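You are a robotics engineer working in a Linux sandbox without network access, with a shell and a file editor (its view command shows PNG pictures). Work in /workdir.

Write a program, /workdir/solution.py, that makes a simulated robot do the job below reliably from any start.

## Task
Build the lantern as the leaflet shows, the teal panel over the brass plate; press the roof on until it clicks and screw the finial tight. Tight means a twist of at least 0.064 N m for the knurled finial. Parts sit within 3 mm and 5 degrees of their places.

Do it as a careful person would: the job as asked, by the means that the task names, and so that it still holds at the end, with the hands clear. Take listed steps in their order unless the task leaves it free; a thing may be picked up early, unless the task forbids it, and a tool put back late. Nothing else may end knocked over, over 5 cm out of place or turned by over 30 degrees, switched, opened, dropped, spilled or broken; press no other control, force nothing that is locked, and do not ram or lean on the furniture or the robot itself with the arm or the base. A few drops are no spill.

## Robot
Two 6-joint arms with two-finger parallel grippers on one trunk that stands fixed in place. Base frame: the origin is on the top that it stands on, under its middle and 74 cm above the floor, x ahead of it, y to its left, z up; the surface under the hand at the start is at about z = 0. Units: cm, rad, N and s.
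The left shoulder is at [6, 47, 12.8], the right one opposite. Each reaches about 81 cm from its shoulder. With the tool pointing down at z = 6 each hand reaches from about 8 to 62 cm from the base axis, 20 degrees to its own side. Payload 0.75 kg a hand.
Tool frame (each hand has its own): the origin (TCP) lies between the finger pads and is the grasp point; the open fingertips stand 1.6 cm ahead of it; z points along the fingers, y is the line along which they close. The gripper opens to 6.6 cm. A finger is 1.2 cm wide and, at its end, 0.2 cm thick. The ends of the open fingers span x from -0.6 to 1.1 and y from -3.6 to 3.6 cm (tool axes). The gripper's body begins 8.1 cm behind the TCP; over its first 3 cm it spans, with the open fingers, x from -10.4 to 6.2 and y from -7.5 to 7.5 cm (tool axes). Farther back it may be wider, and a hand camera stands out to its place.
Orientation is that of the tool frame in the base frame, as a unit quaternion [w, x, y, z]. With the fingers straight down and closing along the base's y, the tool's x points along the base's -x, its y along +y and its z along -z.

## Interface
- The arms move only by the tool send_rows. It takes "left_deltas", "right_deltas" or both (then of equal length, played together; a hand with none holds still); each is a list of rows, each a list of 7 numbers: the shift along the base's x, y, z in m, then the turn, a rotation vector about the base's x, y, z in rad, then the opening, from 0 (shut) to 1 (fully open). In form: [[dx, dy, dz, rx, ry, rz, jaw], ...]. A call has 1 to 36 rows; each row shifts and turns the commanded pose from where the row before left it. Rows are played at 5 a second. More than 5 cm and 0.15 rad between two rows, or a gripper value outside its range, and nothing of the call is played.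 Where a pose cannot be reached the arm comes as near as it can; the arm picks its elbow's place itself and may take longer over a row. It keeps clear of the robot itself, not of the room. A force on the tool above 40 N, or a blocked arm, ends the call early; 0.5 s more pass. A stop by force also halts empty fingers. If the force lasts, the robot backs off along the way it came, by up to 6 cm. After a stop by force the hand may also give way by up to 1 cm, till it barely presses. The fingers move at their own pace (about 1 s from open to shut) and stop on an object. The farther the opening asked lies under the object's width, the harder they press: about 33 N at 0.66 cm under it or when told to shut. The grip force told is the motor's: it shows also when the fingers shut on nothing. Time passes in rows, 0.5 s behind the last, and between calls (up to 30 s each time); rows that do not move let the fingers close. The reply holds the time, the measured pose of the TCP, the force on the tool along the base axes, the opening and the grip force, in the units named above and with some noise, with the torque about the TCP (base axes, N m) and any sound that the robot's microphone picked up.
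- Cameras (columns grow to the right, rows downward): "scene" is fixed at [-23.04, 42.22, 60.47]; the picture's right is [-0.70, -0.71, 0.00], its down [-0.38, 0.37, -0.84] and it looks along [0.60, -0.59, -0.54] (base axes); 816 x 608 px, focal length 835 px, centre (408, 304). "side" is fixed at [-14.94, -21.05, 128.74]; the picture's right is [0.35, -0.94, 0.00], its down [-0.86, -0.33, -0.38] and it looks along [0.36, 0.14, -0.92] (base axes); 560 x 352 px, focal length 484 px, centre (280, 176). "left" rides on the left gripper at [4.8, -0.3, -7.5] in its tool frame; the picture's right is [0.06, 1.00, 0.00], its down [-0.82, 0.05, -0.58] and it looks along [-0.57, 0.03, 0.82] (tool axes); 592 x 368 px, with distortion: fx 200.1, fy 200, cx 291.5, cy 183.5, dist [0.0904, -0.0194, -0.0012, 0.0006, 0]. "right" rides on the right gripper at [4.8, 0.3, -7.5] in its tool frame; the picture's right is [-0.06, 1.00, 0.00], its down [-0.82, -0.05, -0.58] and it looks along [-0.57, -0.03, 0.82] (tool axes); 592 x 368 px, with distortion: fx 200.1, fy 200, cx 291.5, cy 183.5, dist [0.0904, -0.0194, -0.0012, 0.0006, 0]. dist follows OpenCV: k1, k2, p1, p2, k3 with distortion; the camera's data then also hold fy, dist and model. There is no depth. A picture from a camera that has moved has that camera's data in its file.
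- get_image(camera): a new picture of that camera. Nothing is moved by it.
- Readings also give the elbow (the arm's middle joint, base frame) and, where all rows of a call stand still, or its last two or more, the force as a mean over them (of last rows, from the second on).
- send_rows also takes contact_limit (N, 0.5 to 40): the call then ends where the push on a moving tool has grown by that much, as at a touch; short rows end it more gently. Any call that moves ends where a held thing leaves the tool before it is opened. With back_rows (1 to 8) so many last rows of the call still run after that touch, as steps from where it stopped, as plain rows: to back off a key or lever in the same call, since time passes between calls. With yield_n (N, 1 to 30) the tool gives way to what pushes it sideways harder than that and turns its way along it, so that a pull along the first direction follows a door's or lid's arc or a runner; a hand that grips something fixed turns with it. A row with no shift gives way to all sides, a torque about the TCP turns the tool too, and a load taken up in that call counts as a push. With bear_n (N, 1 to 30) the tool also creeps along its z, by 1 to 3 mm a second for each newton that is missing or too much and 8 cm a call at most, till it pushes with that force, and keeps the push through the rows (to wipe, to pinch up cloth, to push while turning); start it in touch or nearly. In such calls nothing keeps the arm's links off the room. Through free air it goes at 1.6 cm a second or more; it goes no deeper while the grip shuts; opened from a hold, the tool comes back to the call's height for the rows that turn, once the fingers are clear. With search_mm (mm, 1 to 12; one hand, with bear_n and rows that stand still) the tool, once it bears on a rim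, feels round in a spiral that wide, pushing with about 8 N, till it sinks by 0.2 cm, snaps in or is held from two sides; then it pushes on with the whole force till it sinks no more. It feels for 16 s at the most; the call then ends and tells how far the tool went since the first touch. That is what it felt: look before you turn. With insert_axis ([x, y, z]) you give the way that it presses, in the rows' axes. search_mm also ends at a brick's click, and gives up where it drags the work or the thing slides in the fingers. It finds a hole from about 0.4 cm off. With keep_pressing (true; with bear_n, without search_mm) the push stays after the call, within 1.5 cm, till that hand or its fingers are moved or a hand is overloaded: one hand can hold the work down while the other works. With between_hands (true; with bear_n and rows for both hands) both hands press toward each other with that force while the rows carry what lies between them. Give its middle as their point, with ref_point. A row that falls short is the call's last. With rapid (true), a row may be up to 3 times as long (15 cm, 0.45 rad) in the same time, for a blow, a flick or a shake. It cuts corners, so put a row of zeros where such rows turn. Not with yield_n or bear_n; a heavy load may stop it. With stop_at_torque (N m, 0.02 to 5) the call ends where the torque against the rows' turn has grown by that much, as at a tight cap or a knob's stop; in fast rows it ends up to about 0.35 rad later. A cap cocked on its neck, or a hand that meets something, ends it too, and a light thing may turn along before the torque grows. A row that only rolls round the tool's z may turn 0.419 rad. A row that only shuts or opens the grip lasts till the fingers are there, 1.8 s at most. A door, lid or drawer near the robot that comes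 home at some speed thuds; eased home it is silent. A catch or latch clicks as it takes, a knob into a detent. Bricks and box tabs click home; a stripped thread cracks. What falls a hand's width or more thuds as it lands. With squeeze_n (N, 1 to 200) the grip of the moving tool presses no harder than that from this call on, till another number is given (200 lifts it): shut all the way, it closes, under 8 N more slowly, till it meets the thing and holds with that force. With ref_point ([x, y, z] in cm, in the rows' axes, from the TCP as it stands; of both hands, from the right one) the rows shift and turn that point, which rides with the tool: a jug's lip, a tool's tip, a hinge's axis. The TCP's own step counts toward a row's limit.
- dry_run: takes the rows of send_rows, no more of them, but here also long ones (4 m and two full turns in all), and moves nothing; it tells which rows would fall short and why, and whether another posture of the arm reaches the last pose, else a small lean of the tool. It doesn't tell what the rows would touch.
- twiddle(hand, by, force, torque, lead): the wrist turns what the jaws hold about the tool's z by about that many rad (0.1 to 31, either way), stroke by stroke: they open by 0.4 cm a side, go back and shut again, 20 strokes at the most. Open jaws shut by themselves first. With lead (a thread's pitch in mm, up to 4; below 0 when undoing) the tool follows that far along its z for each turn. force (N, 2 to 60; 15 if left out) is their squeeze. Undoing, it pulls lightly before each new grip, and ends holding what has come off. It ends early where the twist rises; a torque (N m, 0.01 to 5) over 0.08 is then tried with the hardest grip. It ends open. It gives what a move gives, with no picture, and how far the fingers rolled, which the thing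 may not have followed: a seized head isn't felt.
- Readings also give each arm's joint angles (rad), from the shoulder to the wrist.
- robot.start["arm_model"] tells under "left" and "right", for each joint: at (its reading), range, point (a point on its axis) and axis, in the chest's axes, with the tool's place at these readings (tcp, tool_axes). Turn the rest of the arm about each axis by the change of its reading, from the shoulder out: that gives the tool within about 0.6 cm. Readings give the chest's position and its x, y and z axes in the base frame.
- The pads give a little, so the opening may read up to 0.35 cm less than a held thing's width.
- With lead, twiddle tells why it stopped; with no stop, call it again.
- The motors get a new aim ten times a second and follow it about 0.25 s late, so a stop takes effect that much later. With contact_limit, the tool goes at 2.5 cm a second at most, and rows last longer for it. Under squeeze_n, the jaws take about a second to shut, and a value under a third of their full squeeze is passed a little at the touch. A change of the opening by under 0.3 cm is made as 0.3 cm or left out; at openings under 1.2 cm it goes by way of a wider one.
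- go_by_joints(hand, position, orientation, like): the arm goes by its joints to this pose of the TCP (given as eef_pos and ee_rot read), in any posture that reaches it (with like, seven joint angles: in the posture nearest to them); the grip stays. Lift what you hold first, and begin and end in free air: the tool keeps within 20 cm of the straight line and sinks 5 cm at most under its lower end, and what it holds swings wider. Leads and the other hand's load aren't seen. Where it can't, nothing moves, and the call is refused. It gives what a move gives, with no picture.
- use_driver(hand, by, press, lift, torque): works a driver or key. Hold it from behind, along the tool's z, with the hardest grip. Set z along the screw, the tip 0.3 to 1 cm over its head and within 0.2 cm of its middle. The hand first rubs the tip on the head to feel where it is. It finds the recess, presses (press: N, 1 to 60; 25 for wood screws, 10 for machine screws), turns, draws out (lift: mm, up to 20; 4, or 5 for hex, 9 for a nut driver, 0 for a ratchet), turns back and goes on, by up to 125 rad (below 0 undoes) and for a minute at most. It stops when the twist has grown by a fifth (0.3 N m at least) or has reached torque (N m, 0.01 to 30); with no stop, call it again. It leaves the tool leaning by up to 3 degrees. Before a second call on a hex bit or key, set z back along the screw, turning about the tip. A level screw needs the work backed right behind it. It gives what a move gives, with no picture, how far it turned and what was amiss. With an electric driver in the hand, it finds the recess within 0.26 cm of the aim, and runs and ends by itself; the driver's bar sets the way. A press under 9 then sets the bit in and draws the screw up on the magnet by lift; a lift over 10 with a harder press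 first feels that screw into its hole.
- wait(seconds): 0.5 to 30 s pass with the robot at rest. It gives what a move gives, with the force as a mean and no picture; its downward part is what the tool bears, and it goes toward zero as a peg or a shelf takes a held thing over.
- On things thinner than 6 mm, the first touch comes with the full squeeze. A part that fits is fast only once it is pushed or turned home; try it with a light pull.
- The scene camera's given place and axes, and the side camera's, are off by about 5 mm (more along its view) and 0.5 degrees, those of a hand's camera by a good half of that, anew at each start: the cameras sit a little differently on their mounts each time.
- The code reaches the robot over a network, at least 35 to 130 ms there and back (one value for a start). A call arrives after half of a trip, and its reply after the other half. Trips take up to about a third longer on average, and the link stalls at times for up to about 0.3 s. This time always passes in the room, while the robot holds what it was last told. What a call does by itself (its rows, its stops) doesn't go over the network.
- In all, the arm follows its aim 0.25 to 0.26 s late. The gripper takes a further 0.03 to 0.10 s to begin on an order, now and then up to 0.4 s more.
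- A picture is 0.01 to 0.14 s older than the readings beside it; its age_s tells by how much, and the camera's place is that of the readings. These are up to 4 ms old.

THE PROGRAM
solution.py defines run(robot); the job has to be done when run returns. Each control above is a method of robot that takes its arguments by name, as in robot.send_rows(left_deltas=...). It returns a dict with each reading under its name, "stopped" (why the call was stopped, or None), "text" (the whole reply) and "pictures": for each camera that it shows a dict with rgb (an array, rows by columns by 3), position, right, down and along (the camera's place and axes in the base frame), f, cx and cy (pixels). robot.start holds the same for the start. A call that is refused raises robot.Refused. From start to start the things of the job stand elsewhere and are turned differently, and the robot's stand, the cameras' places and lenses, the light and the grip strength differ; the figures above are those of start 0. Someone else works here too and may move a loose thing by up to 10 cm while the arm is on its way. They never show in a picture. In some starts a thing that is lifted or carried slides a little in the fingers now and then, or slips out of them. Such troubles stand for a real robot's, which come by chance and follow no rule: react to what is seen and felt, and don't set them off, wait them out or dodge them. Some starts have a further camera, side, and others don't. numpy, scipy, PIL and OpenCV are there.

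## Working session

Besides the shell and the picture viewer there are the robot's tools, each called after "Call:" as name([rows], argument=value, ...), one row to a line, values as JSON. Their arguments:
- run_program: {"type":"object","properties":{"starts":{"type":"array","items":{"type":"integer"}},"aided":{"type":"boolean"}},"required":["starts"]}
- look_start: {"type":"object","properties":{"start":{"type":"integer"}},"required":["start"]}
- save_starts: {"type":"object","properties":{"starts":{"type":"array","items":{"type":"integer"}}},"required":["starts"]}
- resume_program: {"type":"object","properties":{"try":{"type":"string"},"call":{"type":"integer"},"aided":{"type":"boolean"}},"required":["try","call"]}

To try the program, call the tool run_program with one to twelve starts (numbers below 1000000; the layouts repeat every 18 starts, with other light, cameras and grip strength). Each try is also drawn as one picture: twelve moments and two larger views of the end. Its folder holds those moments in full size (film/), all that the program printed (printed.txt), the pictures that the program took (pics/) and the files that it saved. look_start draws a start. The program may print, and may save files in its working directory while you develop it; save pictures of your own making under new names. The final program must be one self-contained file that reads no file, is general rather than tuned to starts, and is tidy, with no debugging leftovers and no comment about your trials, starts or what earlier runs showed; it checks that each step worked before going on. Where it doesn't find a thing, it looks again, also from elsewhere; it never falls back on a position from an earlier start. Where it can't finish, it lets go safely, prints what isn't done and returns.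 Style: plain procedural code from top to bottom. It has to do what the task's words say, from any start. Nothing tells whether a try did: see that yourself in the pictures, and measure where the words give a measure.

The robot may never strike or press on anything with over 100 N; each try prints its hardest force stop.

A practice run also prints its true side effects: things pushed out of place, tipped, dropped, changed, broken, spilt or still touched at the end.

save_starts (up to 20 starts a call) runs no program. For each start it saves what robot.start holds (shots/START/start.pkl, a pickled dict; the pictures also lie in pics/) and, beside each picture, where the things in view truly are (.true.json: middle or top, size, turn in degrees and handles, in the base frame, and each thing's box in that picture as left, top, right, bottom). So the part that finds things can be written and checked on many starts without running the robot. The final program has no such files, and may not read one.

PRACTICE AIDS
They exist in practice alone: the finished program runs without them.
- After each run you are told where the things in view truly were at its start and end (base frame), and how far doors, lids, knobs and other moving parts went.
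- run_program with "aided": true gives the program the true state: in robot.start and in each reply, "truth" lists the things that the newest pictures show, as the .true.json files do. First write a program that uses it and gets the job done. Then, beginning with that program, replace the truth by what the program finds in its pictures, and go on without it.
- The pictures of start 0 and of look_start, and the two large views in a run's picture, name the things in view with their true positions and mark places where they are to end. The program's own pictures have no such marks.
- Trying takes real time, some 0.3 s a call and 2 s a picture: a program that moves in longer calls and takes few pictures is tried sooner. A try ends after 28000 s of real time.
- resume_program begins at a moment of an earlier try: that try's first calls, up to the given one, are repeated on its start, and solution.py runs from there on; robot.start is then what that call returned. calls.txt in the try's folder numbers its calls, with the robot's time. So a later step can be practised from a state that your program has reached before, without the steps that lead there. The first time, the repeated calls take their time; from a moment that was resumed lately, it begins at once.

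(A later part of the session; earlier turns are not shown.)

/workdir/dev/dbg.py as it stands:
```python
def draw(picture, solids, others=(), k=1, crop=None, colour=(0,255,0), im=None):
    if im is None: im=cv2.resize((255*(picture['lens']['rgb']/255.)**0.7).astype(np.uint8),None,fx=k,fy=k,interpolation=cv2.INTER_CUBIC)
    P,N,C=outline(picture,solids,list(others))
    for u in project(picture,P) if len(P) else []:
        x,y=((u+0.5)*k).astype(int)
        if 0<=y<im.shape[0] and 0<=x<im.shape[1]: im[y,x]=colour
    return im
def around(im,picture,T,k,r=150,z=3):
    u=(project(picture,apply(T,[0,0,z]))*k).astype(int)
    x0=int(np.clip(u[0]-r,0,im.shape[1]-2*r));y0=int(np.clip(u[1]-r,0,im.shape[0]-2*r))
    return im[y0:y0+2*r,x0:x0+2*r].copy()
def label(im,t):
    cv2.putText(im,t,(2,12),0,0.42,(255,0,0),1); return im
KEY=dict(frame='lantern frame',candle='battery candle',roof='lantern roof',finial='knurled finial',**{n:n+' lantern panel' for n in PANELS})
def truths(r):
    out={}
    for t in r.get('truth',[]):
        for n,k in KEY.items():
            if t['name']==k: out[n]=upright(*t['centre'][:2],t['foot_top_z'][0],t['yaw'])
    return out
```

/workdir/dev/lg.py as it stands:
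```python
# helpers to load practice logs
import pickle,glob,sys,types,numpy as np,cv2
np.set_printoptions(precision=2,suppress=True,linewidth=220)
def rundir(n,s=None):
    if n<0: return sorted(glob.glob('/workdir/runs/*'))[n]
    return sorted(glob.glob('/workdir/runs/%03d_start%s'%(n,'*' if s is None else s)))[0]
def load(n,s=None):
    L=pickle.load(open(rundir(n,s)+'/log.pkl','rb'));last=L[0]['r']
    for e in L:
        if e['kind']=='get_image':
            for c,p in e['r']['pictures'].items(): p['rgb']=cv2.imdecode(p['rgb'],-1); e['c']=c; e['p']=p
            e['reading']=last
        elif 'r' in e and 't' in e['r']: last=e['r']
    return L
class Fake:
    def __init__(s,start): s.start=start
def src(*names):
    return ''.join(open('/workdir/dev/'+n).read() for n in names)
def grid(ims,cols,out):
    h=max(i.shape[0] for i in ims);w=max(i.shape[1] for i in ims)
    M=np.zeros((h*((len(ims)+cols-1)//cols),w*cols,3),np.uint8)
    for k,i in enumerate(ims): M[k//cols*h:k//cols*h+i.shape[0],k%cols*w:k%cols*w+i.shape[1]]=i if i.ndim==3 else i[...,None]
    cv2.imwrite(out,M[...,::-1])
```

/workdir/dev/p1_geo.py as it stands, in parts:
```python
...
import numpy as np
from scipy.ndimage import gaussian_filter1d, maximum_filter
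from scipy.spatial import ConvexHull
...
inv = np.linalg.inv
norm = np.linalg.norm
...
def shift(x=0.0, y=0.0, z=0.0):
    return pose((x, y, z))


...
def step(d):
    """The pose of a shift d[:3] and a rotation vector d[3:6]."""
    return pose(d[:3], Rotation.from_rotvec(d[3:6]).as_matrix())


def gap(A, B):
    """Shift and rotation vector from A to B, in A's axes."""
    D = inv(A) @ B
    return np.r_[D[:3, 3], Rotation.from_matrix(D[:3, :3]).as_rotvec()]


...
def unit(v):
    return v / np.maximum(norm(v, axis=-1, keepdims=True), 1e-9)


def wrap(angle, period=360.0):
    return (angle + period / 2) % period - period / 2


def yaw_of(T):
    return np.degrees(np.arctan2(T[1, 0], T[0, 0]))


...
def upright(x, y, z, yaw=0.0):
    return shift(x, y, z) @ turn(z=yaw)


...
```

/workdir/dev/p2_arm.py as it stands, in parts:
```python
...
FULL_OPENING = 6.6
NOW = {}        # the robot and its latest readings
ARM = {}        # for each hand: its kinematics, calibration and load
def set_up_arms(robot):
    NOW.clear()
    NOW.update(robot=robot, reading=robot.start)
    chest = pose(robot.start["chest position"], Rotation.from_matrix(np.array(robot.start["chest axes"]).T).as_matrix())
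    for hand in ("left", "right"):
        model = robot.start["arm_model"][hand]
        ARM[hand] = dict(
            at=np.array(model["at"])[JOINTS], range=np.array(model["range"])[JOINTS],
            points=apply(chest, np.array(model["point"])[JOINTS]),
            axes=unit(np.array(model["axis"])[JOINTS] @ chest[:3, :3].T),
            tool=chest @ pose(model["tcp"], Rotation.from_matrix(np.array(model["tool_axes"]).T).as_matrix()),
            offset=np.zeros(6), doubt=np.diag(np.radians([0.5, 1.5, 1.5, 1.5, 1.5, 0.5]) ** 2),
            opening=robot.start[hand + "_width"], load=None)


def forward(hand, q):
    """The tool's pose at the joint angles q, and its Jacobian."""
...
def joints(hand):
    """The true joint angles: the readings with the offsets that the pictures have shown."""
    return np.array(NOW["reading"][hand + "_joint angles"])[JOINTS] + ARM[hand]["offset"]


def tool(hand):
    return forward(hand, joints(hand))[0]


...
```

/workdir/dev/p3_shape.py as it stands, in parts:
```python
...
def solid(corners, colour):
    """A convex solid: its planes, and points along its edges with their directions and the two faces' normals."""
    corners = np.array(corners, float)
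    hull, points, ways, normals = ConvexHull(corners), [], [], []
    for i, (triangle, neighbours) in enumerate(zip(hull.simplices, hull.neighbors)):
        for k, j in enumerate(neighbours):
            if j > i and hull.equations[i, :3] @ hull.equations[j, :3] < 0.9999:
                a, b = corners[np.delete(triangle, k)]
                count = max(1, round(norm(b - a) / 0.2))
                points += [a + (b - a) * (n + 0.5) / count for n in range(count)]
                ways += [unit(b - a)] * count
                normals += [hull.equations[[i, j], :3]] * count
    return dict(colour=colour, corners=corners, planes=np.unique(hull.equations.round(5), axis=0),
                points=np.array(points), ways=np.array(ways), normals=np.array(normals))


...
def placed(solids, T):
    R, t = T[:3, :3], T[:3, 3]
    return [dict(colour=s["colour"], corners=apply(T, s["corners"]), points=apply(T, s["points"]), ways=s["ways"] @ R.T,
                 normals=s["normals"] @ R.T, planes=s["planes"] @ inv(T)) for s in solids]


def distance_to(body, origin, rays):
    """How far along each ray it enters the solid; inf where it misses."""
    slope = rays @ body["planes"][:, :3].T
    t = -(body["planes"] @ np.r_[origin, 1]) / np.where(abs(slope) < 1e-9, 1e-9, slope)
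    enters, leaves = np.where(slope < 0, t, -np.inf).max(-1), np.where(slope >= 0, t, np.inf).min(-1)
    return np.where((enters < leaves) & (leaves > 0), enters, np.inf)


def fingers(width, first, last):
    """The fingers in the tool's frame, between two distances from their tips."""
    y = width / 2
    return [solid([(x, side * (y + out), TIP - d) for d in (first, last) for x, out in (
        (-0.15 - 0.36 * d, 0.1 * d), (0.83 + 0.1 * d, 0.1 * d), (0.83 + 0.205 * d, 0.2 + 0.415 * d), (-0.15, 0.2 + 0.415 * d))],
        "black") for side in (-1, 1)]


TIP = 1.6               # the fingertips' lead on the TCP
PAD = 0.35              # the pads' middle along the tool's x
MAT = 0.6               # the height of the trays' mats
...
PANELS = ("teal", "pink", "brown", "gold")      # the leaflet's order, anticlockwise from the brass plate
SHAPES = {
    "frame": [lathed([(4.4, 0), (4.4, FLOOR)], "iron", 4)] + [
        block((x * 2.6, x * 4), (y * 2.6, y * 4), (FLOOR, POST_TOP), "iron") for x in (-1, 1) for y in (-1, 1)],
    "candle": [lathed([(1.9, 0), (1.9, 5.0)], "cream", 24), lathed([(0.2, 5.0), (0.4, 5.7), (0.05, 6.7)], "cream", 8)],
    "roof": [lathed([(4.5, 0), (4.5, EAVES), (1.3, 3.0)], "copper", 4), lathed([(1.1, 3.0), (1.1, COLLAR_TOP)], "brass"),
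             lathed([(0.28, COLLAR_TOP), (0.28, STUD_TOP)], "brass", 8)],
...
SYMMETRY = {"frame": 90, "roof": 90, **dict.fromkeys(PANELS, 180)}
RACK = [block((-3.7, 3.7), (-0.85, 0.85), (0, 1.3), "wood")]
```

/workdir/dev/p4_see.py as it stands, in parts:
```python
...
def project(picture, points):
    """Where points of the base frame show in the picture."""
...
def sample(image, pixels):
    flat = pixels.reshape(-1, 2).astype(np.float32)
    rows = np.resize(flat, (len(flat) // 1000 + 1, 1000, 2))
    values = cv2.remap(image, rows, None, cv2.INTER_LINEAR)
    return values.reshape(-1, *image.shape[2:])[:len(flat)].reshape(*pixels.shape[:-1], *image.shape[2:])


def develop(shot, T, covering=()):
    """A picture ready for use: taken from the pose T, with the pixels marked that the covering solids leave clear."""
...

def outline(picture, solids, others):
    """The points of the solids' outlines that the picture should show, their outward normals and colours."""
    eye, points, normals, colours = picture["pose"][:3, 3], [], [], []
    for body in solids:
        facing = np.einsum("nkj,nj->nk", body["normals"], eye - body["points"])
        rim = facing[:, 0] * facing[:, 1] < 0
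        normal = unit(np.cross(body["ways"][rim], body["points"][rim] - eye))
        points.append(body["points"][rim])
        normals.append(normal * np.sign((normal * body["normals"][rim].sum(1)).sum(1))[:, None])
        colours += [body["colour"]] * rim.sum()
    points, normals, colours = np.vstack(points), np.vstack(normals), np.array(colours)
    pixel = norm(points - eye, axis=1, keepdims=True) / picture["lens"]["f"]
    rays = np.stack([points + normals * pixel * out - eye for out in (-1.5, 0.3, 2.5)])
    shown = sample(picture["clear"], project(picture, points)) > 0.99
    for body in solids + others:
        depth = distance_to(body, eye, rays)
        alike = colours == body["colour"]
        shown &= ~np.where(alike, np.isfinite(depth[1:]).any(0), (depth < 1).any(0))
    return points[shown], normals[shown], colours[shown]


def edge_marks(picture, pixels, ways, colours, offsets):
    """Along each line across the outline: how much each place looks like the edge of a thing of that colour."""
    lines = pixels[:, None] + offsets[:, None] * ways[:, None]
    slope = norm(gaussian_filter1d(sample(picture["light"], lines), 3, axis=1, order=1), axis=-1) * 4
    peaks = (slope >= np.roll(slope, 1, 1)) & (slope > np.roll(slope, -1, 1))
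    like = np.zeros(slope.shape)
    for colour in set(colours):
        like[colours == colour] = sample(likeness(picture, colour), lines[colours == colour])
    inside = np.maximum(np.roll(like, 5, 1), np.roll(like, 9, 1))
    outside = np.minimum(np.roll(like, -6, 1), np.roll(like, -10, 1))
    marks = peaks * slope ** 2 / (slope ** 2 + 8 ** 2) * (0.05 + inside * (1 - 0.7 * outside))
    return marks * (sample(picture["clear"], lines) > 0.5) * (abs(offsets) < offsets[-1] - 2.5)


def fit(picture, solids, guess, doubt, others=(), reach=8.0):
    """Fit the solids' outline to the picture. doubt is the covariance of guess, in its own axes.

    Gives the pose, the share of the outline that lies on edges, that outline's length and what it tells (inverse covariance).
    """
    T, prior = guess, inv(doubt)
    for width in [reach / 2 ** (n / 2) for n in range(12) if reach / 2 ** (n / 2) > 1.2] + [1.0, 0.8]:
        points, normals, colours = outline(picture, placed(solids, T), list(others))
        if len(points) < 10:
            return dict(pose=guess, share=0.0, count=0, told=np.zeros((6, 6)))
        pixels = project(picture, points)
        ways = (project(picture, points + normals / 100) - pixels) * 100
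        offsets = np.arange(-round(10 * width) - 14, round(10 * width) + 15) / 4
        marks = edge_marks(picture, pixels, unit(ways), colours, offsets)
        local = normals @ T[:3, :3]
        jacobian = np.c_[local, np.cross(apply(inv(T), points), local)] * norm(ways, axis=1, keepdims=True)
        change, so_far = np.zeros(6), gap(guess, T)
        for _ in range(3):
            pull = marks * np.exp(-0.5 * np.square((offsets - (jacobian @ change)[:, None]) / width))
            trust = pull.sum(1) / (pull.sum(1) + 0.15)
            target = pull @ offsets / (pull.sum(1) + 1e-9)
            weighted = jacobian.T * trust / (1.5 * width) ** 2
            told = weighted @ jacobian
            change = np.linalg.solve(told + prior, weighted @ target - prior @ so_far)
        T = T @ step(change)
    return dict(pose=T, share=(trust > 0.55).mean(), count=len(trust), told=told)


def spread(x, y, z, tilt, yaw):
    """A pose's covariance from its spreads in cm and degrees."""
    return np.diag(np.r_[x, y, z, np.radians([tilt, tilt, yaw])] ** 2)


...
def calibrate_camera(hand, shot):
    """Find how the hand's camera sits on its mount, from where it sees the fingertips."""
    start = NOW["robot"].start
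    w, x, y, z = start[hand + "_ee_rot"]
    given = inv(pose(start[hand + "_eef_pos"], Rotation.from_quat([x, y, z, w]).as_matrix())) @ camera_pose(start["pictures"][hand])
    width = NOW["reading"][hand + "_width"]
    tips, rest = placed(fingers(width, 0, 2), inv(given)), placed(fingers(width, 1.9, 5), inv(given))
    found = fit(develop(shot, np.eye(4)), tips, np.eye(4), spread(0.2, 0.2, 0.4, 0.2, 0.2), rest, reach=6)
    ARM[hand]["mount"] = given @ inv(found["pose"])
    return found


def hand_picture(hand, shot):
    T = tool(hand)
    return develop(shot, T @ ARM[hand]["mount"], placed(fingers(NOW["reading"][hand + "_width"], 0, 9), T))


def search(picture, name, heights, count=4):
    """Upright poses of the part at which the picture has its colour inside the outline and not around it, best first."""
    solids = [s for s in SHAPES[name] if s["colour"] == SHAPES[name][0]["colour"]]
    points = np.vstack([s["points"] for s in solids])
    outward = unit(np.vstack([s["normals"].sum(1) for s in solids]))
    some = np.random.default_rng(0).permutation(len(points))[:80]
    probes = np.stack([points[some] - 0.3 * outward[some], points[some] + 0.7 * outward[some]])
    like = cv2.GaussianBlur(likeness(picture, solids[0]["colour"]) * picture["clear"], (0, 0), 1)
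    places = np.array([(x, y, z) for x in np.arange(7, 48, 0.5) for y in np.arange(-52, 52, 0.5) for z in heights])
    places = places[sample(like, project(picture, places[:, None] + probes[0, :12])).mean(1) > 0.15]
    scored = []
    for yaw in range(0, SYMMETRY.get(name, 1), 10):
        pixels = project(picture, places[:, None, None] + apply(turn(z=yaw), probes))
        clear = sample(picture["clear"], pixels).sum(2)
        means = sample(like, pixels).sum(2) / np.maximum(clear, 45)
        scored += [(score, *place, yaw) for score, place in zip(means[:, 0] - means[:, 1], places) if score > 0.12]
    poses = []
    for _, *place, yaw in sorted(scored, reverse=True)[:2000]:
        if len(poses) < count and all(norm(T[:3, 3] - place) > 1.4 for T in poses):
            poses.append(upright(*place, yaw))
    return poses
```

View /workdir/tmp/m0.png

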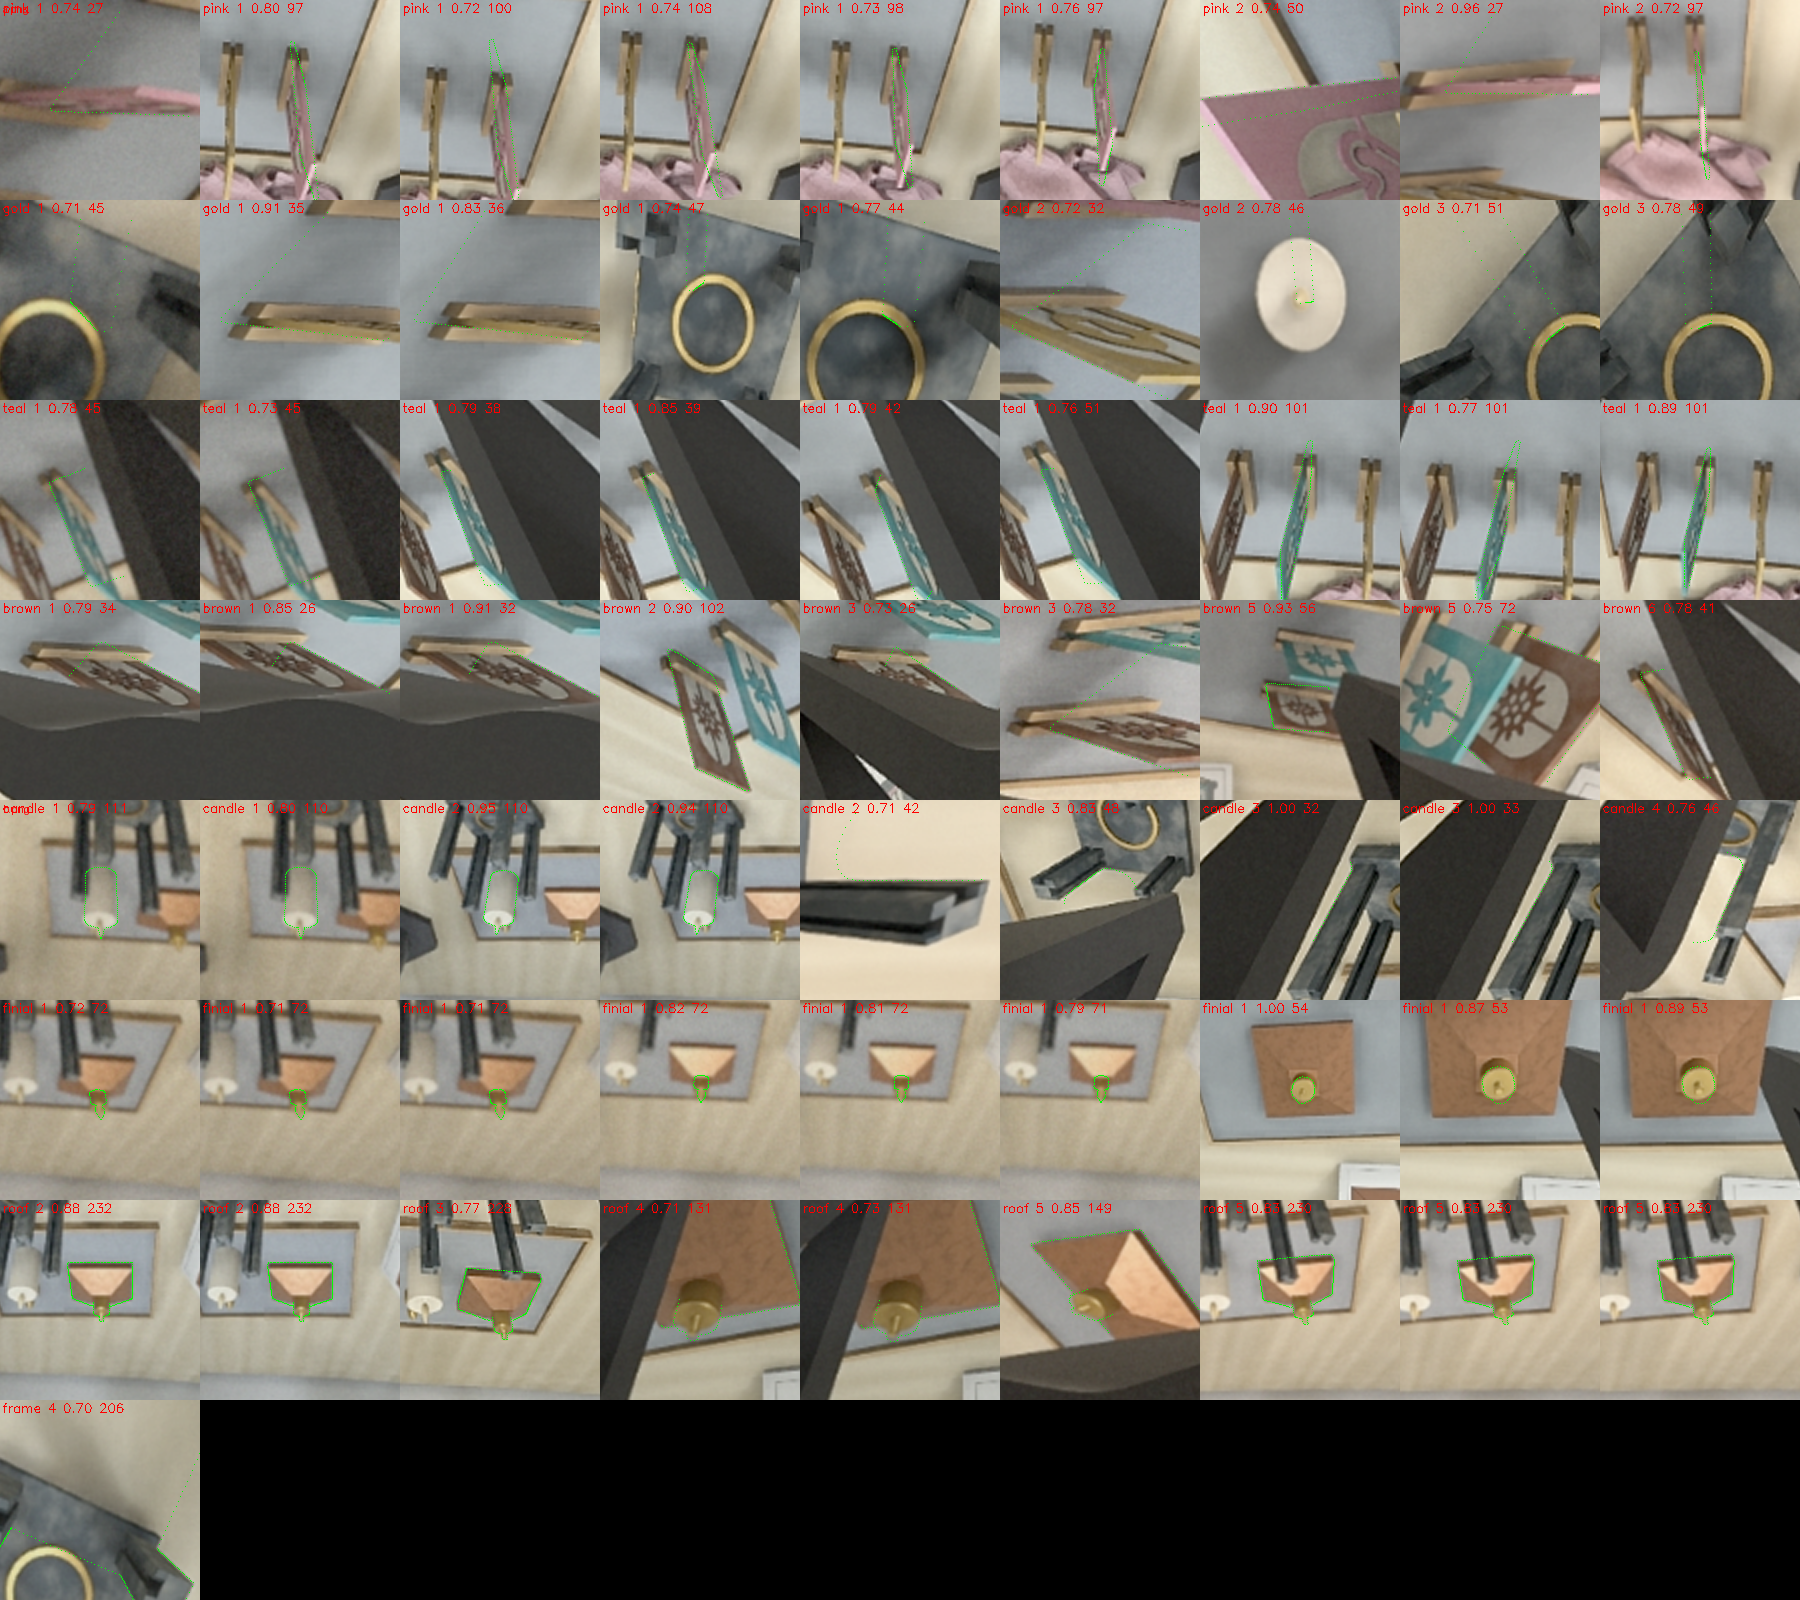

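```bash
cd /workdir; python - <<'EOF'
s=open('dev/p4_see.py').read()
a=s.index('def outline');b=s.index('def edge_marks')
s=s[:a]+'''def outline(picture, solids, others):
    """Points of the solids' outlines that the picture should show, with their outward normals, colours and
    lengths in pixels, and the share of the whole outline that they make up."""
    eye, rims = picture["pose"][:3, 3], []
    for body in solids:
        facing = np.einsum("nkj,nj->nk", body["normals"], eye - body["points"])
        rim = facing[:, 0] * facing[:, 1] < 0
        rims.append((body["points"][rim], body["ways"][rim], body["normals"][rim].sum(1), np.full(rim.sum(), body["colour"])))
    points, ways, outward, colours = (np.concatenate(column) for column in zip(*rims))
    normals = unit(np.cross(ways, points - eye))
    normals *= np.sign((normals * outward).sum(1))[:, None]
    pixel = norm(points - eye, axis=1) / picture["lens"]["f"]
    lengths = norm(np.cross(ways, unit(points - eye)), axis=1) / pixel
    rays = np.stack([points + normals * pixel[:, None] * out - eye for out in (-1.5, 0.3, 2.5)])

    def unhidden(bodies):
        depths = [(distance_to(body, eye, rays), colours == body["colour"]) for body in bodies]
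        return ~np.any([np.where(alike, np.isfinite(depth[1:]).any(0), (depth < 1).any(0)) for depth, alike in depths], axis=0)

    own = unhidden(solids)
    shown = own & unhidden(others) & (sample(picture["clear"], project(picture, points)) > 0.99)
    return points[shown], normals[shown], colours[shown], lengths[shown], shown.sum() / max(1, own.sum())


'''+s[b:]
s=s.replace("points, normals, colours = outline(picture, placed(solids, T), list(others))","points, normals, colours, lengths, shown = outline(picture, placed(solids, T), others)")
s=s.replace("return dict(pose=guess, share=0.0, count=0, told=np.zeros((6, 6)))","return dict(pose=guess, share=0.0, shown=0.0, told=np.zeros((6, 6)))")
s=s.replace("weighted = jacobian.T * trust / (1.5 * width) ** 2","weighted = jacobian.T * trust * np.minimum(lengths / 2, 1) / (1.2 * width) ** 2")
s=s.replace("return dict(pose=T, share=(trust > 0.55).mean(), count=len(trust), told=told)","return dict(pose=T, share=(trust > 0.55) @ lengths / lengths.sum(), shown=shown, told=told)")
s=s.replace("Gives the pose, the share of the outline that lies on edges, that outline's length and what it tells (inverse covariance).","Gives the pose, how much of the outline is shown, the share of that which lies on edges, and what it tells\n    (an inverse covariance).")
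s=s.replace("def search(picture, name, heights, count=4):","def search(picture, name, heights, count=5):")
s=s.replace("""    places = places[sample(like""","""    places = places[norm(places[:, :2] - picture["pose"][:2, 3], axis=1) < 26]
    places = places[sample(like""")
s=s.replace("    return found\n\n\ndef hand_picture","\n\ndef hand_picture")
open('dev/p4_see.py','w').write(s)
s=open('dev/p3_shape.py').read()
s=s.replace("ways += [unit(b - a)] * count","ways += [(b - a) / count] * count").replace("with their directions and","with their stretches of edge and")
open('dev/p3_shape.py','w').write(s)
s=open('dev/dbg.py').read()
s=s.replace("P,N,C=outline(picture,solids,list(others))","P=outline(picture,solids,list(others))[0]")
open('dev/dbg.py','w').write(s)
s=open('dev/p2_arm.py').read()
s=s.replace("""offset=np.zeros(6), doubt=np.diag(np.radians([0.5, 1.5, 1.5, 1.5, 1.5, 0.5]) ** 2),
            opening=robot.start[hand + "_width"], load=None)""","""offset=np.zeros(6), opening=FULL_OPENING, load=None)""")
open('dev/p2_arm.py','w').write(s)
EOF
cat > dev/p5_track.py <<'EOF'
# ---------------------------------------------------------------- keeping track of the arms' errors and of the parts

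LOOSE = {}      # the pose of each part that stands by itself
FITTED = {}     # the pose on the frame of each part that is built in
SLOT = {"left": slice(0, 8), "right": slice(8, 16), **{name: slice(16 + 6 * n, 22 + 6 * n) for n, name in enumerate(SHAPES)}}
DOUBT = np.zeros((16 + 6 * len(SHAPES),) * 2)   # covariance of the joints' offsets, the cameras' tilts and the loose poses
PINCH = shift(PAD, 0, 1.0)                      # where the pads hold a part, in the tool's frame


def start_tracking():
    LOOSE.clear()
    FITTED.clear()
    DOUBT[:] = 0
    for hand in ARM:
        calibrate_camera(hand, NOW["robot"].start["pictures"][hand])
        reach = forward(hand, joints(hand))[1][:3]
        offsets = inv(np.eye(6) / np.radians(3) ** 2 + reach.T @ reach / 0.6 ** 2)     # degrees at the joints, mm at the tool
        DOUBT[SLOT[hand], SLOT[hand]] = block_diag(offsets, np.eye(2) * np.radians(0.35) ** 2)


def fresh_doubt(name):
    """How sure the pose of a part is that has just been spotted; the panels lean in their racks."""
    doubt = spread(1.5, 1.5, 0.04, 0.15, 10)
    if name in PANELS:
        doubt[3, 3] = np.radians(2.5) ** 2
    return doubt


def note_place(name, T):
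    LOOSE[name] = T
    DOUBT[SLOT[name]] = DOUBT[:, SLOT[name]] = 0
    DOUBT[SLOT[name], SLOT[name]] = fresh_doubt(name)


def surroundings(name):
    """The solids of all other parts, where they are believed to be."""
    poses = {**LOOSE, **{part: LOOSE["frame"] @ seat for part, seat in FITTED.items()}}
    poses.update({arm["load"]: tool(hand) @ arm["grip"] for hand, arm in ARM.items() if arm["load"]})
    return [body for part, T in poses.items() if part != name for body in placed(SHAPES[part], T)]


def sensitivity(hand, name, T):
    """How the part's pose as the hand's camera sees it depends on the tracked errors, and the noise of that view."""
    at, jacobian = forward(hand, joints(hand))
    turns = np.c_[jacobian[3:], at[:3, :2]]
    shifts = np.c_[jacobian[:3], np.cross(TIP * at[:3, 2], at[:3, :2].T).T] + np.cross(turns.T, T[:3, 3] - at[:3, 3]).T
    H = np.zeros((6, len(DOUBT)))
    H[:, SLOT[name]] = np.eye(6)
    H[:, SLOT[hand]] = -np.vstack([T[:3, :3].T @ shifts, T[:3, :3].T @ turns])
    by_joint = H[:, SLOT[hand]][:, :6] * np.radians(0.04)
    floor = spread(0.02, 0.02, 0.03, 0.12, 0.1) if name == "frame" else spread(0.06, 0.06, 0.15, 0.6, 0.5)
    return H, by_joint @ by_joint.T + floor


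def measure(hand, picture, name, guess, own_doubt):
    """Fit a loose part in the hand's picture, from a guess with this much doubt beyond the arm's."""
    H, noise = sensitivity(hand, name, guess)
    doubt = H[:, SLOT[hand]] @ DOUBT[SLOT[hand], SLOT[hand]] @ H[:, SLOT[hand]].T + noise + own_doubt
    others = surroundings(name) + (placed(RACK, guess) if name in PANELS else [])
    reach = np.sqrt(doubt[0, 0] + doubt[1, 1]) * picture["lens"]["f"] / norm(guess[:3, 3] - picture["pose"][:3, 3])
    found = fit(picture, SHAPES[name], guess, doubt, others, np.clip(reach, 4, 12 if name in ("frame", "roof") else 6))
    return dict(found, doubt=doubt)


def learn(hand, picture, name, found):
    """Update the arm's errors and the part's pose from a fit. Gives the pose as the hand now sees it."""
    arm, slot, told = ARM[hand], SLOT[name], found["told"]
    H, noise = sensitivity(hand, name, LOOSE[name])
    moved = gap(LOOSE[name], found["pose"])
    evidence = (told + inv(found["doubt"])) @ moved
    DOUBT[SLOT[hand], SLOT[hand]] += np.diag(np.radians([0.02] * 6 + [0] * 2) ** 2)
    expected = H @ DOUBT @ H.T + noise
    if evidence @ (moved - np.linalg.solve(told + inv(expected), evidence)) > 12:
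        DOUBT[slot, slot] += spread(1, 1, 0, 0, 5)
        expected = H @ DOUBT @ H.T + noise
    gain, left = DOUBT @ H.T @ inv(expected), inv(told + inv(expected))
    change = gain @ left @ evidence
    DOUBT[:] -= gain @ (expected - left) @ gain.T
    for side in ARM:
        ARM[side]["offset"] = ARM[side]["offset"] + change[SLOT[side]][:6]
        tilt = step(np.r_[0, 0, 0, change[SLOT[side]][6:], 0])
        ARM[side]["mount"] = shift(z=TIP) @ tilt @ shift(z=-TIP) @ ARM[side]["mount"]
    for part in LOOSE:
        LOOSE[part] = LOOSE[part] @ step(change[SLOT[part]])
    in_camera = inv(picture["pose"]) @ found["pose"]
    picture["pose"] = tool(hand) @ arm["mount"]
    return picture["pose"] @ in_camera


def take_picture(hand):
    return hand_picture(hand, NOW["robot"].get_image(camera=hand)["pictures"][hand])


def follow(hand, picture, name, share=0.8):
    """The part's pose if the picture shows it about where it was last seen, else None."""
    if name not in LOOSE:
        return None
    found = measure(hand, picture, name, LOOSE[name], DOUBT[SLOT[name], SLOT[name]] + spread(0.25, 0.25, 0, 0, 1.5))
    return learn(hand, picture, name, found) if found["share"] > share and found["shown"] > 0.25 else None


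def spot(hand, picture, name):
    """The part's pose if the picture shows it anywhere, else None."""
    guesses = search(picture, name, [0 if name == "frame" else MAT])
    fits = [(measure(hand, picture, name, T, fresh_doubt(name)), T) for T in guesses]
    fits = [(found, T) for found, T in fits if found["share"] > 0.78 and found["shown"] > 0.55]
    if not fits:
        return None
    found, guess = max(fits, key=lambda pair: pair[0]["share"] + 0.2 * pair[0]["shown"])
    note_place(name, upright(*found["pose"][:2, 3], guess[2, 3], yaw_of(found["pose"])))
    return learn(hand, picture, name, found)


def see(hand, picture, name):
    seen = follow(hand, picture, name)
    return spot(hand, picture, name) if seen is None else seen


def see_load(hand, picture, slack=1.0):
    """Measure how the held part sits in the fingers; tells whether it is seen there."""
    arm = ARM[hand]
    name, pinch = arm["load"], tool(hand) @ PINCH
    solids = placed(SHAPES[name], inv(PINCH) @ arm["grip"])
    doubt = np.diag(np.r_[0.25 * slack, 0.02, 0.15 * slack, np.radians([0.3, 2 * slack, 3 if name == "roof" else 0.3])] ** 2)
    found = fit(picture, solids, pinch, doubt, surroundings(name), 5 * slack)
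    if found["share"] > 0.6:
        arm["grip"] = inv(tool(hand)) @ found["pose"] @ inv(PINCH) @ arm["grip"]
    return found["share"] > 0.6


EOF
sed -i 's/^from scipy.ndimage import gaussian_filter1d, maximum_filter/from scipy.linalg import block_diag\nfrom scipy.ndimage import gaussian_filter1d/' dev/p1_geo.py
cat > tmp/e8.py <<'EOF'
import sys;sys.path.insert(0,'dev')
from lg import *
exec(src('p1_geo.py','p2_arm.py','p3_shape.py','p4_see.py','p5_track.py','dbg.py'))
O=pickle.load(open('tmp/O.pkl','rb'))
for s in map(int,sys.argv[1:]):
    L=load(9,s);set_up_arms(Fake(L[0]['r']));start_tracking();print('start',s)
    P=[dict(c=h,p=L[0]['r']['pictures'][h],reading=L[0]['r'],r=L[0]['r']) for h in ARM]+[e for e in L if e['kind']=='get_image']
    for e in P:
        NOW['reading']=e['reading'];h=e['c'];p=hand_picture(h,e['p']);T=truths(e['r']);out=''
        for n in ['frame']+(list(PANELS) if h=='left' else ['roof','candle','finial']):
            if n not in T or norm(T[n][:2,3]-tool(h)[:2,3])>(19 if tool(h)[2,3]>16 else 8): continue
            r=see(h,p,n)
            if r is None: out+=' %s -'%n[:3]
            else: out+=' %s %.1f,%.1f,%.1f,%.0f'%(n[:3],*(r-T[n])[:3,3],wrap(yaw_of(r)-yaw_of(T[n]),SYMMETRY.get(n,1)))
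        print(h[0],tool(h)[:3,3].round(),np.degrees(ARM[h]['offset']-O[s,h]).round(1),out)
EOF
(python tmp/e8.py 7 > tmp/o1.txt &  python tmp/e8.py 4 > tmp/o2.txt; wait); cat tmp/o1.txt tmp/o2.txt
```

```text
start 7
l [34. 25. 28.] [ 1.9  0.4 -0.5 -5.6 -2.1  0.6]  tea 2.4,0.9,0.0,-1 pin - bro 2.3,0.9,-0.0,-1 gol -
r [29. -2. 23.] [ 0.  -0.7  0.7 -0.5 -0.1 -0.7]  fra 0.0,-0.4,0.1,1 can 0.3,-0.5,0.0,-0
l [27. 16. 30.] [ 0.1  1.4 -2.5 -0.5  1.2  0.6]  fra 0.5,-0.5,-0.1,-1 tea 0.1,-0.2,0.1,1 pin - bro -0.2,-0.2,-0.0,1 gol -
l [28.  3. 23.] [ 0.   1.2 -2.1 -0.5  0.9  0.4]  fra 0.3,-0.3,0.0,0
l [28.  3. 13.] [ 0.   0.9 -1.7 -0.5  0.6  0.5]  fra 0.3,-0.3,-0.0,0
l [28.  2. 14.] [-0.1  1.  -1.8 -0.2  0.8  0.4]  fra 0.4,-0.3,0.0,0
l [27.  1. 14.] [-0.2  1.  -1.8 -0.1  0.9  0.4]  fra 0.4,-0.3,0.0,0
l [27.  4. 18.] [-0.2  1.  -1.8 -0.   0.8  0.4]  fra 0.4,-0.3,0.0,1
l [26.  2. 14.] [-0.2  1.  -1.7  0.   0.8  0.5]  fra 0.4,-0.3,0.0,1
l [25.  3. 13.] [-0.1  1.  -1.7  0.   0.8  0.5]  fra 0.4,-0.3,0.0,1
l [28.  4. 15.] [-0.2  1.  -1.7  0.   0.8  0.5]  fra 0.3,-0.3,0.0,1
l [24. 30. 18.] [-0.1  0.9 -1.5 -0.   0.8  0.3]  tea -0.2,-0.2,0.1,1 pin - bro 0.1,-0.0,0.0,1 gol -
l [34. 30. 22.] [-0.1  1.  -1.6 -0.1  0.8  0.3]  tea -0.3,-0.2,0.1,1 pin -0.1,-0.4,-0.0,1 bro 0.1,-0.1,0.0,1 gol -0.1,-0.3,-0.0,1
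l [41. 28. 13.] [-0.1  1.  -1.6 -0.1  0.8  0.2]  tea -0.3,-0.2,0.1,2 bro 0.1,-0.1,0.0,1
l [31. 27. 13.] [-0.1  1.  -1.6 -0.1  0.8  0.2]  tea -0.2,-0.1,0.1,1 pin 0.1,-0.2,0.0,1 gol -0.0,-0.1,-0.0,1
r [ 29. -22.  30.] [ 0.1 -0.3  0.2 -0.5  0.1 -0.2]  roo 0.0,-0.4,0.1,1 can 0.1,-0.4,0.0,-0 fin 0.4,-0.6,-0.0,0
r [28.  0. 22.] [-0.  -0.  -0.2 -0.5  0.3 -0.4]  fra 0.2,-0.2,0.0,0 can 0.4,-0.3,-0.0,-0
r [28.  3. 12.] [-0.1 -0.1  0.1 -0.5  0.1 -0.4]  fra 0.2,-0.2,0.0,0
r [28.  4. 13.] [-0.2 -0.1 -0.  -0.3  0.1 -0.5]  fra 0.3,-0.1,0.0,0
r [27.  4. 13.] [-0.1 -0.1  0.  -0.3  0.3 -0.4]  fra 0.3,-0.2,-0.0,0
r [27.  2. 17.] [-0.2 -0.  -0.  -0.3  0.2 -0.4]  fra 0.3,-0.2,-0.0,0 can -
r [26.  4. 13.] [-0.2 -0.   0.  -0.3  0.2 -0.4]  fra 0.2,-0.1,0.0,0
r [25.  3. 12.] [-0.2 -0.1  0.2 -0.3  0.1 -0.4]  fra 0.2,-0.2,0.1,0
r [28.  2. 14.] [-0.2 -0.1  0.2 -0.3  0.1 -0.3]  fra 0.2,-0.2,-0.0,0
r [ 33. -28.  20.] [-0.2  0.2 -0.5 -0.2  0.4 -0.3]  roo 0.3,-0.2,-0.3,0 can 0.2,-0.2,-0.1,-0 fin 0.4,-0.2,-0.0,0
r [ 39. -24.   9.] [-0.2  0.2 -0.5 -0.2  0.4 -0.3]  roo 0.3,-0.1,0.0,1
r [ 29. -16.  10.] [-0.2  0.2 -0.4 -0.2  0.3 -0.3]  can 0.3,-0.1,-0.0,0
r [ 28. -25.   6.] [-0.2  0.2 -0.4 -0.2  0.3 -0.3]  fin -
start 4
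l [31. 18. 29.] [ 0.7 -0.  -0.4  0.3 -0.3  5.5]  fra 1.4,-1.0,0.0,5 tea -0.5,0.1,0.0,6 pin - bro -0.6,0.5,-0.0,5 gol -
r [ 34. -11.  23.] [-1.2 -0.3 -0.5 -0.3  0.4 -3.4]  fra 0.5,-0.8,-0.0,2 roo 1.9,-0.7,-0.1,2 can 1.5,-0.8,0.0,-0
l [28. 16. 30.] [ 0.4  0.3 -0.7  0.1  0.1  1.8]  fra 0.4,-0.4,0.0,2 tea -0.3,0.0,0.0,3 pin - bro -0.2,0.2,-0.0,2 gol -
l [28.  1. 22.] [-0.4  0.4 -0.9 -0.1  0.2 -0.5]  fra 0.4,0.1,0.0,0
l [28.  2. 11.] [-0.5  0.2 -0.5  0.1  0.  -0.4]  fra 0.4,0.0,0.0,0
l [28.  0. 13.] [-0.4  0.2 -0.5  0.1  0.2 -0.3]  fra 0.4,0.1,0.0,0
l [27. -0. 13.] [-0.4  0.2 -0.4  0.   0.1 -0.2]  fra 0.4,0.0,0.0,0
l [27.  3. 17.] [-0.4  0.2 -0.4  0.   0.1 -0.2]  fra 0.4,0.0,0.0,0
l [26.  1. 13.] [-0.4  0.1 -0.2  0.   0.1 -0.1]  fra 0.3,0.0,-0.0,0
l [25.  1. 12.] [-0.4  0.  -0.1  0.1  0.  -0.1]  fra 0.3,0.0,0.0,0
l [28.  3. 14.] [-0.4  0.  -0.1  0.1  0.  -0.1]  fra 0.3,0.1,-0.0,1
l [25. 26. 18.] [-0.4 -0.  -0.1  0.1 -0.   0.1]  tea -0.1,0.1,0.0,0 pin - bro 0.0,0.3,-0.1,1 gol -
l [35. 27. 22.] [-0.3 -0.1  0.1  0.2 -0.   0.3]  tea -0.1,0.3,-0.0,1 pin - bro 0.1,0.5,-0.0,1 gol -
l [43. 24. 12.] [-0.3 -0.2  0.1  0.2  0.   0.4]  tea -0.2,0.4,-0.1,1 bro 0.0,0.4,-0.1,1
l [33. 24. 12.] [-0.3 -0.2  0.1  0.2  0.   0.4]  tea -0.3,0.3,0.0,1 pin - gol -
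r [ 28. -21.  30.] [ 0.1 -0.5 -0.2 -0.3  0.5 -0.1]  roo 0.1,-0.3,0.0,-0 can 0.1,-0.2,-0.0,-0 fin 0.2,-0.2,0.0,-0
r [27.  2. 22.] [ 0.   1.  -2.1 -0.4  1.3 -0.6]  fra 0.2,0.2,0.1,1
r [27.  2. 12.] [ 0.   1.  -2.  -0.4  1.2 -0.6]  fra 0.2,0.2,0.0,1
r [27.  3. 14.] [-0.   1.  -2.  -0.2  1.3 -0.6]  fra 0.2,0.2,0.1,1
r [26.  3. 13.] [-0.   1.  -2.  -0.2  1.2 -0.7]  fra 0.2,0.2,0.1,1
r [25.  1. 17.] [-0.1  1.  -2.1 -0.2  1.3 -0.7]  fra 0.2,0.2,-0.0,1
r [24.  2. 14.] [-0.1  1.  -2.  -0.2  1.2 -0.7]  fra 0.2,0.2,0.1,1
r [24.  2. 12.] [-0.1  1.  -2.  -0.2  1.2 -0.7]  fra 0.2,0.2,0.0,1
r [26.  1. 14.] [-0.1  1.1 -2.  -0.2  1.2 -0.7]  fra 0.3,0.2,0.1,1
r [ 32. -27.  20.] [-0.1  1.1 -2.1 -0.2  1.2 -0.7]  roo 0.5,0.4,0.1,0 can 0.4,0.3,-0.0,-0 fin 0.7,0.2,-0.0,-0
r [ 40. -26.   9.] [-0.2  1.2 -2.2 -0.1  1.2 -0.8]  roo 0.6,0.5,0.1,0
r [ 29. -20.  10.] [-0.2  1.2 -2.2 -0.2  1.2 -0.8]  can 0.6,0.3,-0.0,0
r [ 29. -29.   6.] [-0.2  1.2 -2.2 -0.2  1.2 -0.8]  fin -
```

```bash
cd /workdir; cat > tmp/e9.py <<'EOF'
import sys;sys.path.insert(0,'dev')
from lg import *
exec(src('p1_geo.py','p2_arm.py','p3_shape.py','p4_see.py','p5_track.py','dbg.py'))
V=pickle.load(open('tmp/V.pkl','rb'));ims=[]
for n,zz,k,z in(('finial',(5,7),5,1.5),('finial',(9.3,11),5,1.5),('candle',(9.3,11),3,3),('roof',(8,9.4),5,4)):
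    c=0
    for v in V:
        T=v['truth']
        if n not in T or not zz[0]<v['tool'][2,3]<zz[1] or norm(T[n][:2,3]-v['tool'][:2,3])>(12 if zz[0]>9 and n=='finial' else 3): continue
        p=develop(v['shot'],v['pose'],placed(fingers(v['width'],0,9),v['tool']))
        f=fit(p,SHAPES[n],T[n],spread(.3,.3,.1,.3,1),[],reach=4);c+=1
        if c<=6: ims.append(label(around(draw(p,placed(SHAPES[n],f['pose']),k=k),p,f['pose'],k,150,z),'%d %.2f %.2f'%(v['s'],f['share'],f['pose'][2,3])))
grid(ims,6,'tmp/a.png')
EOF
python tmp/e9.py
```

```text
(no output)
```

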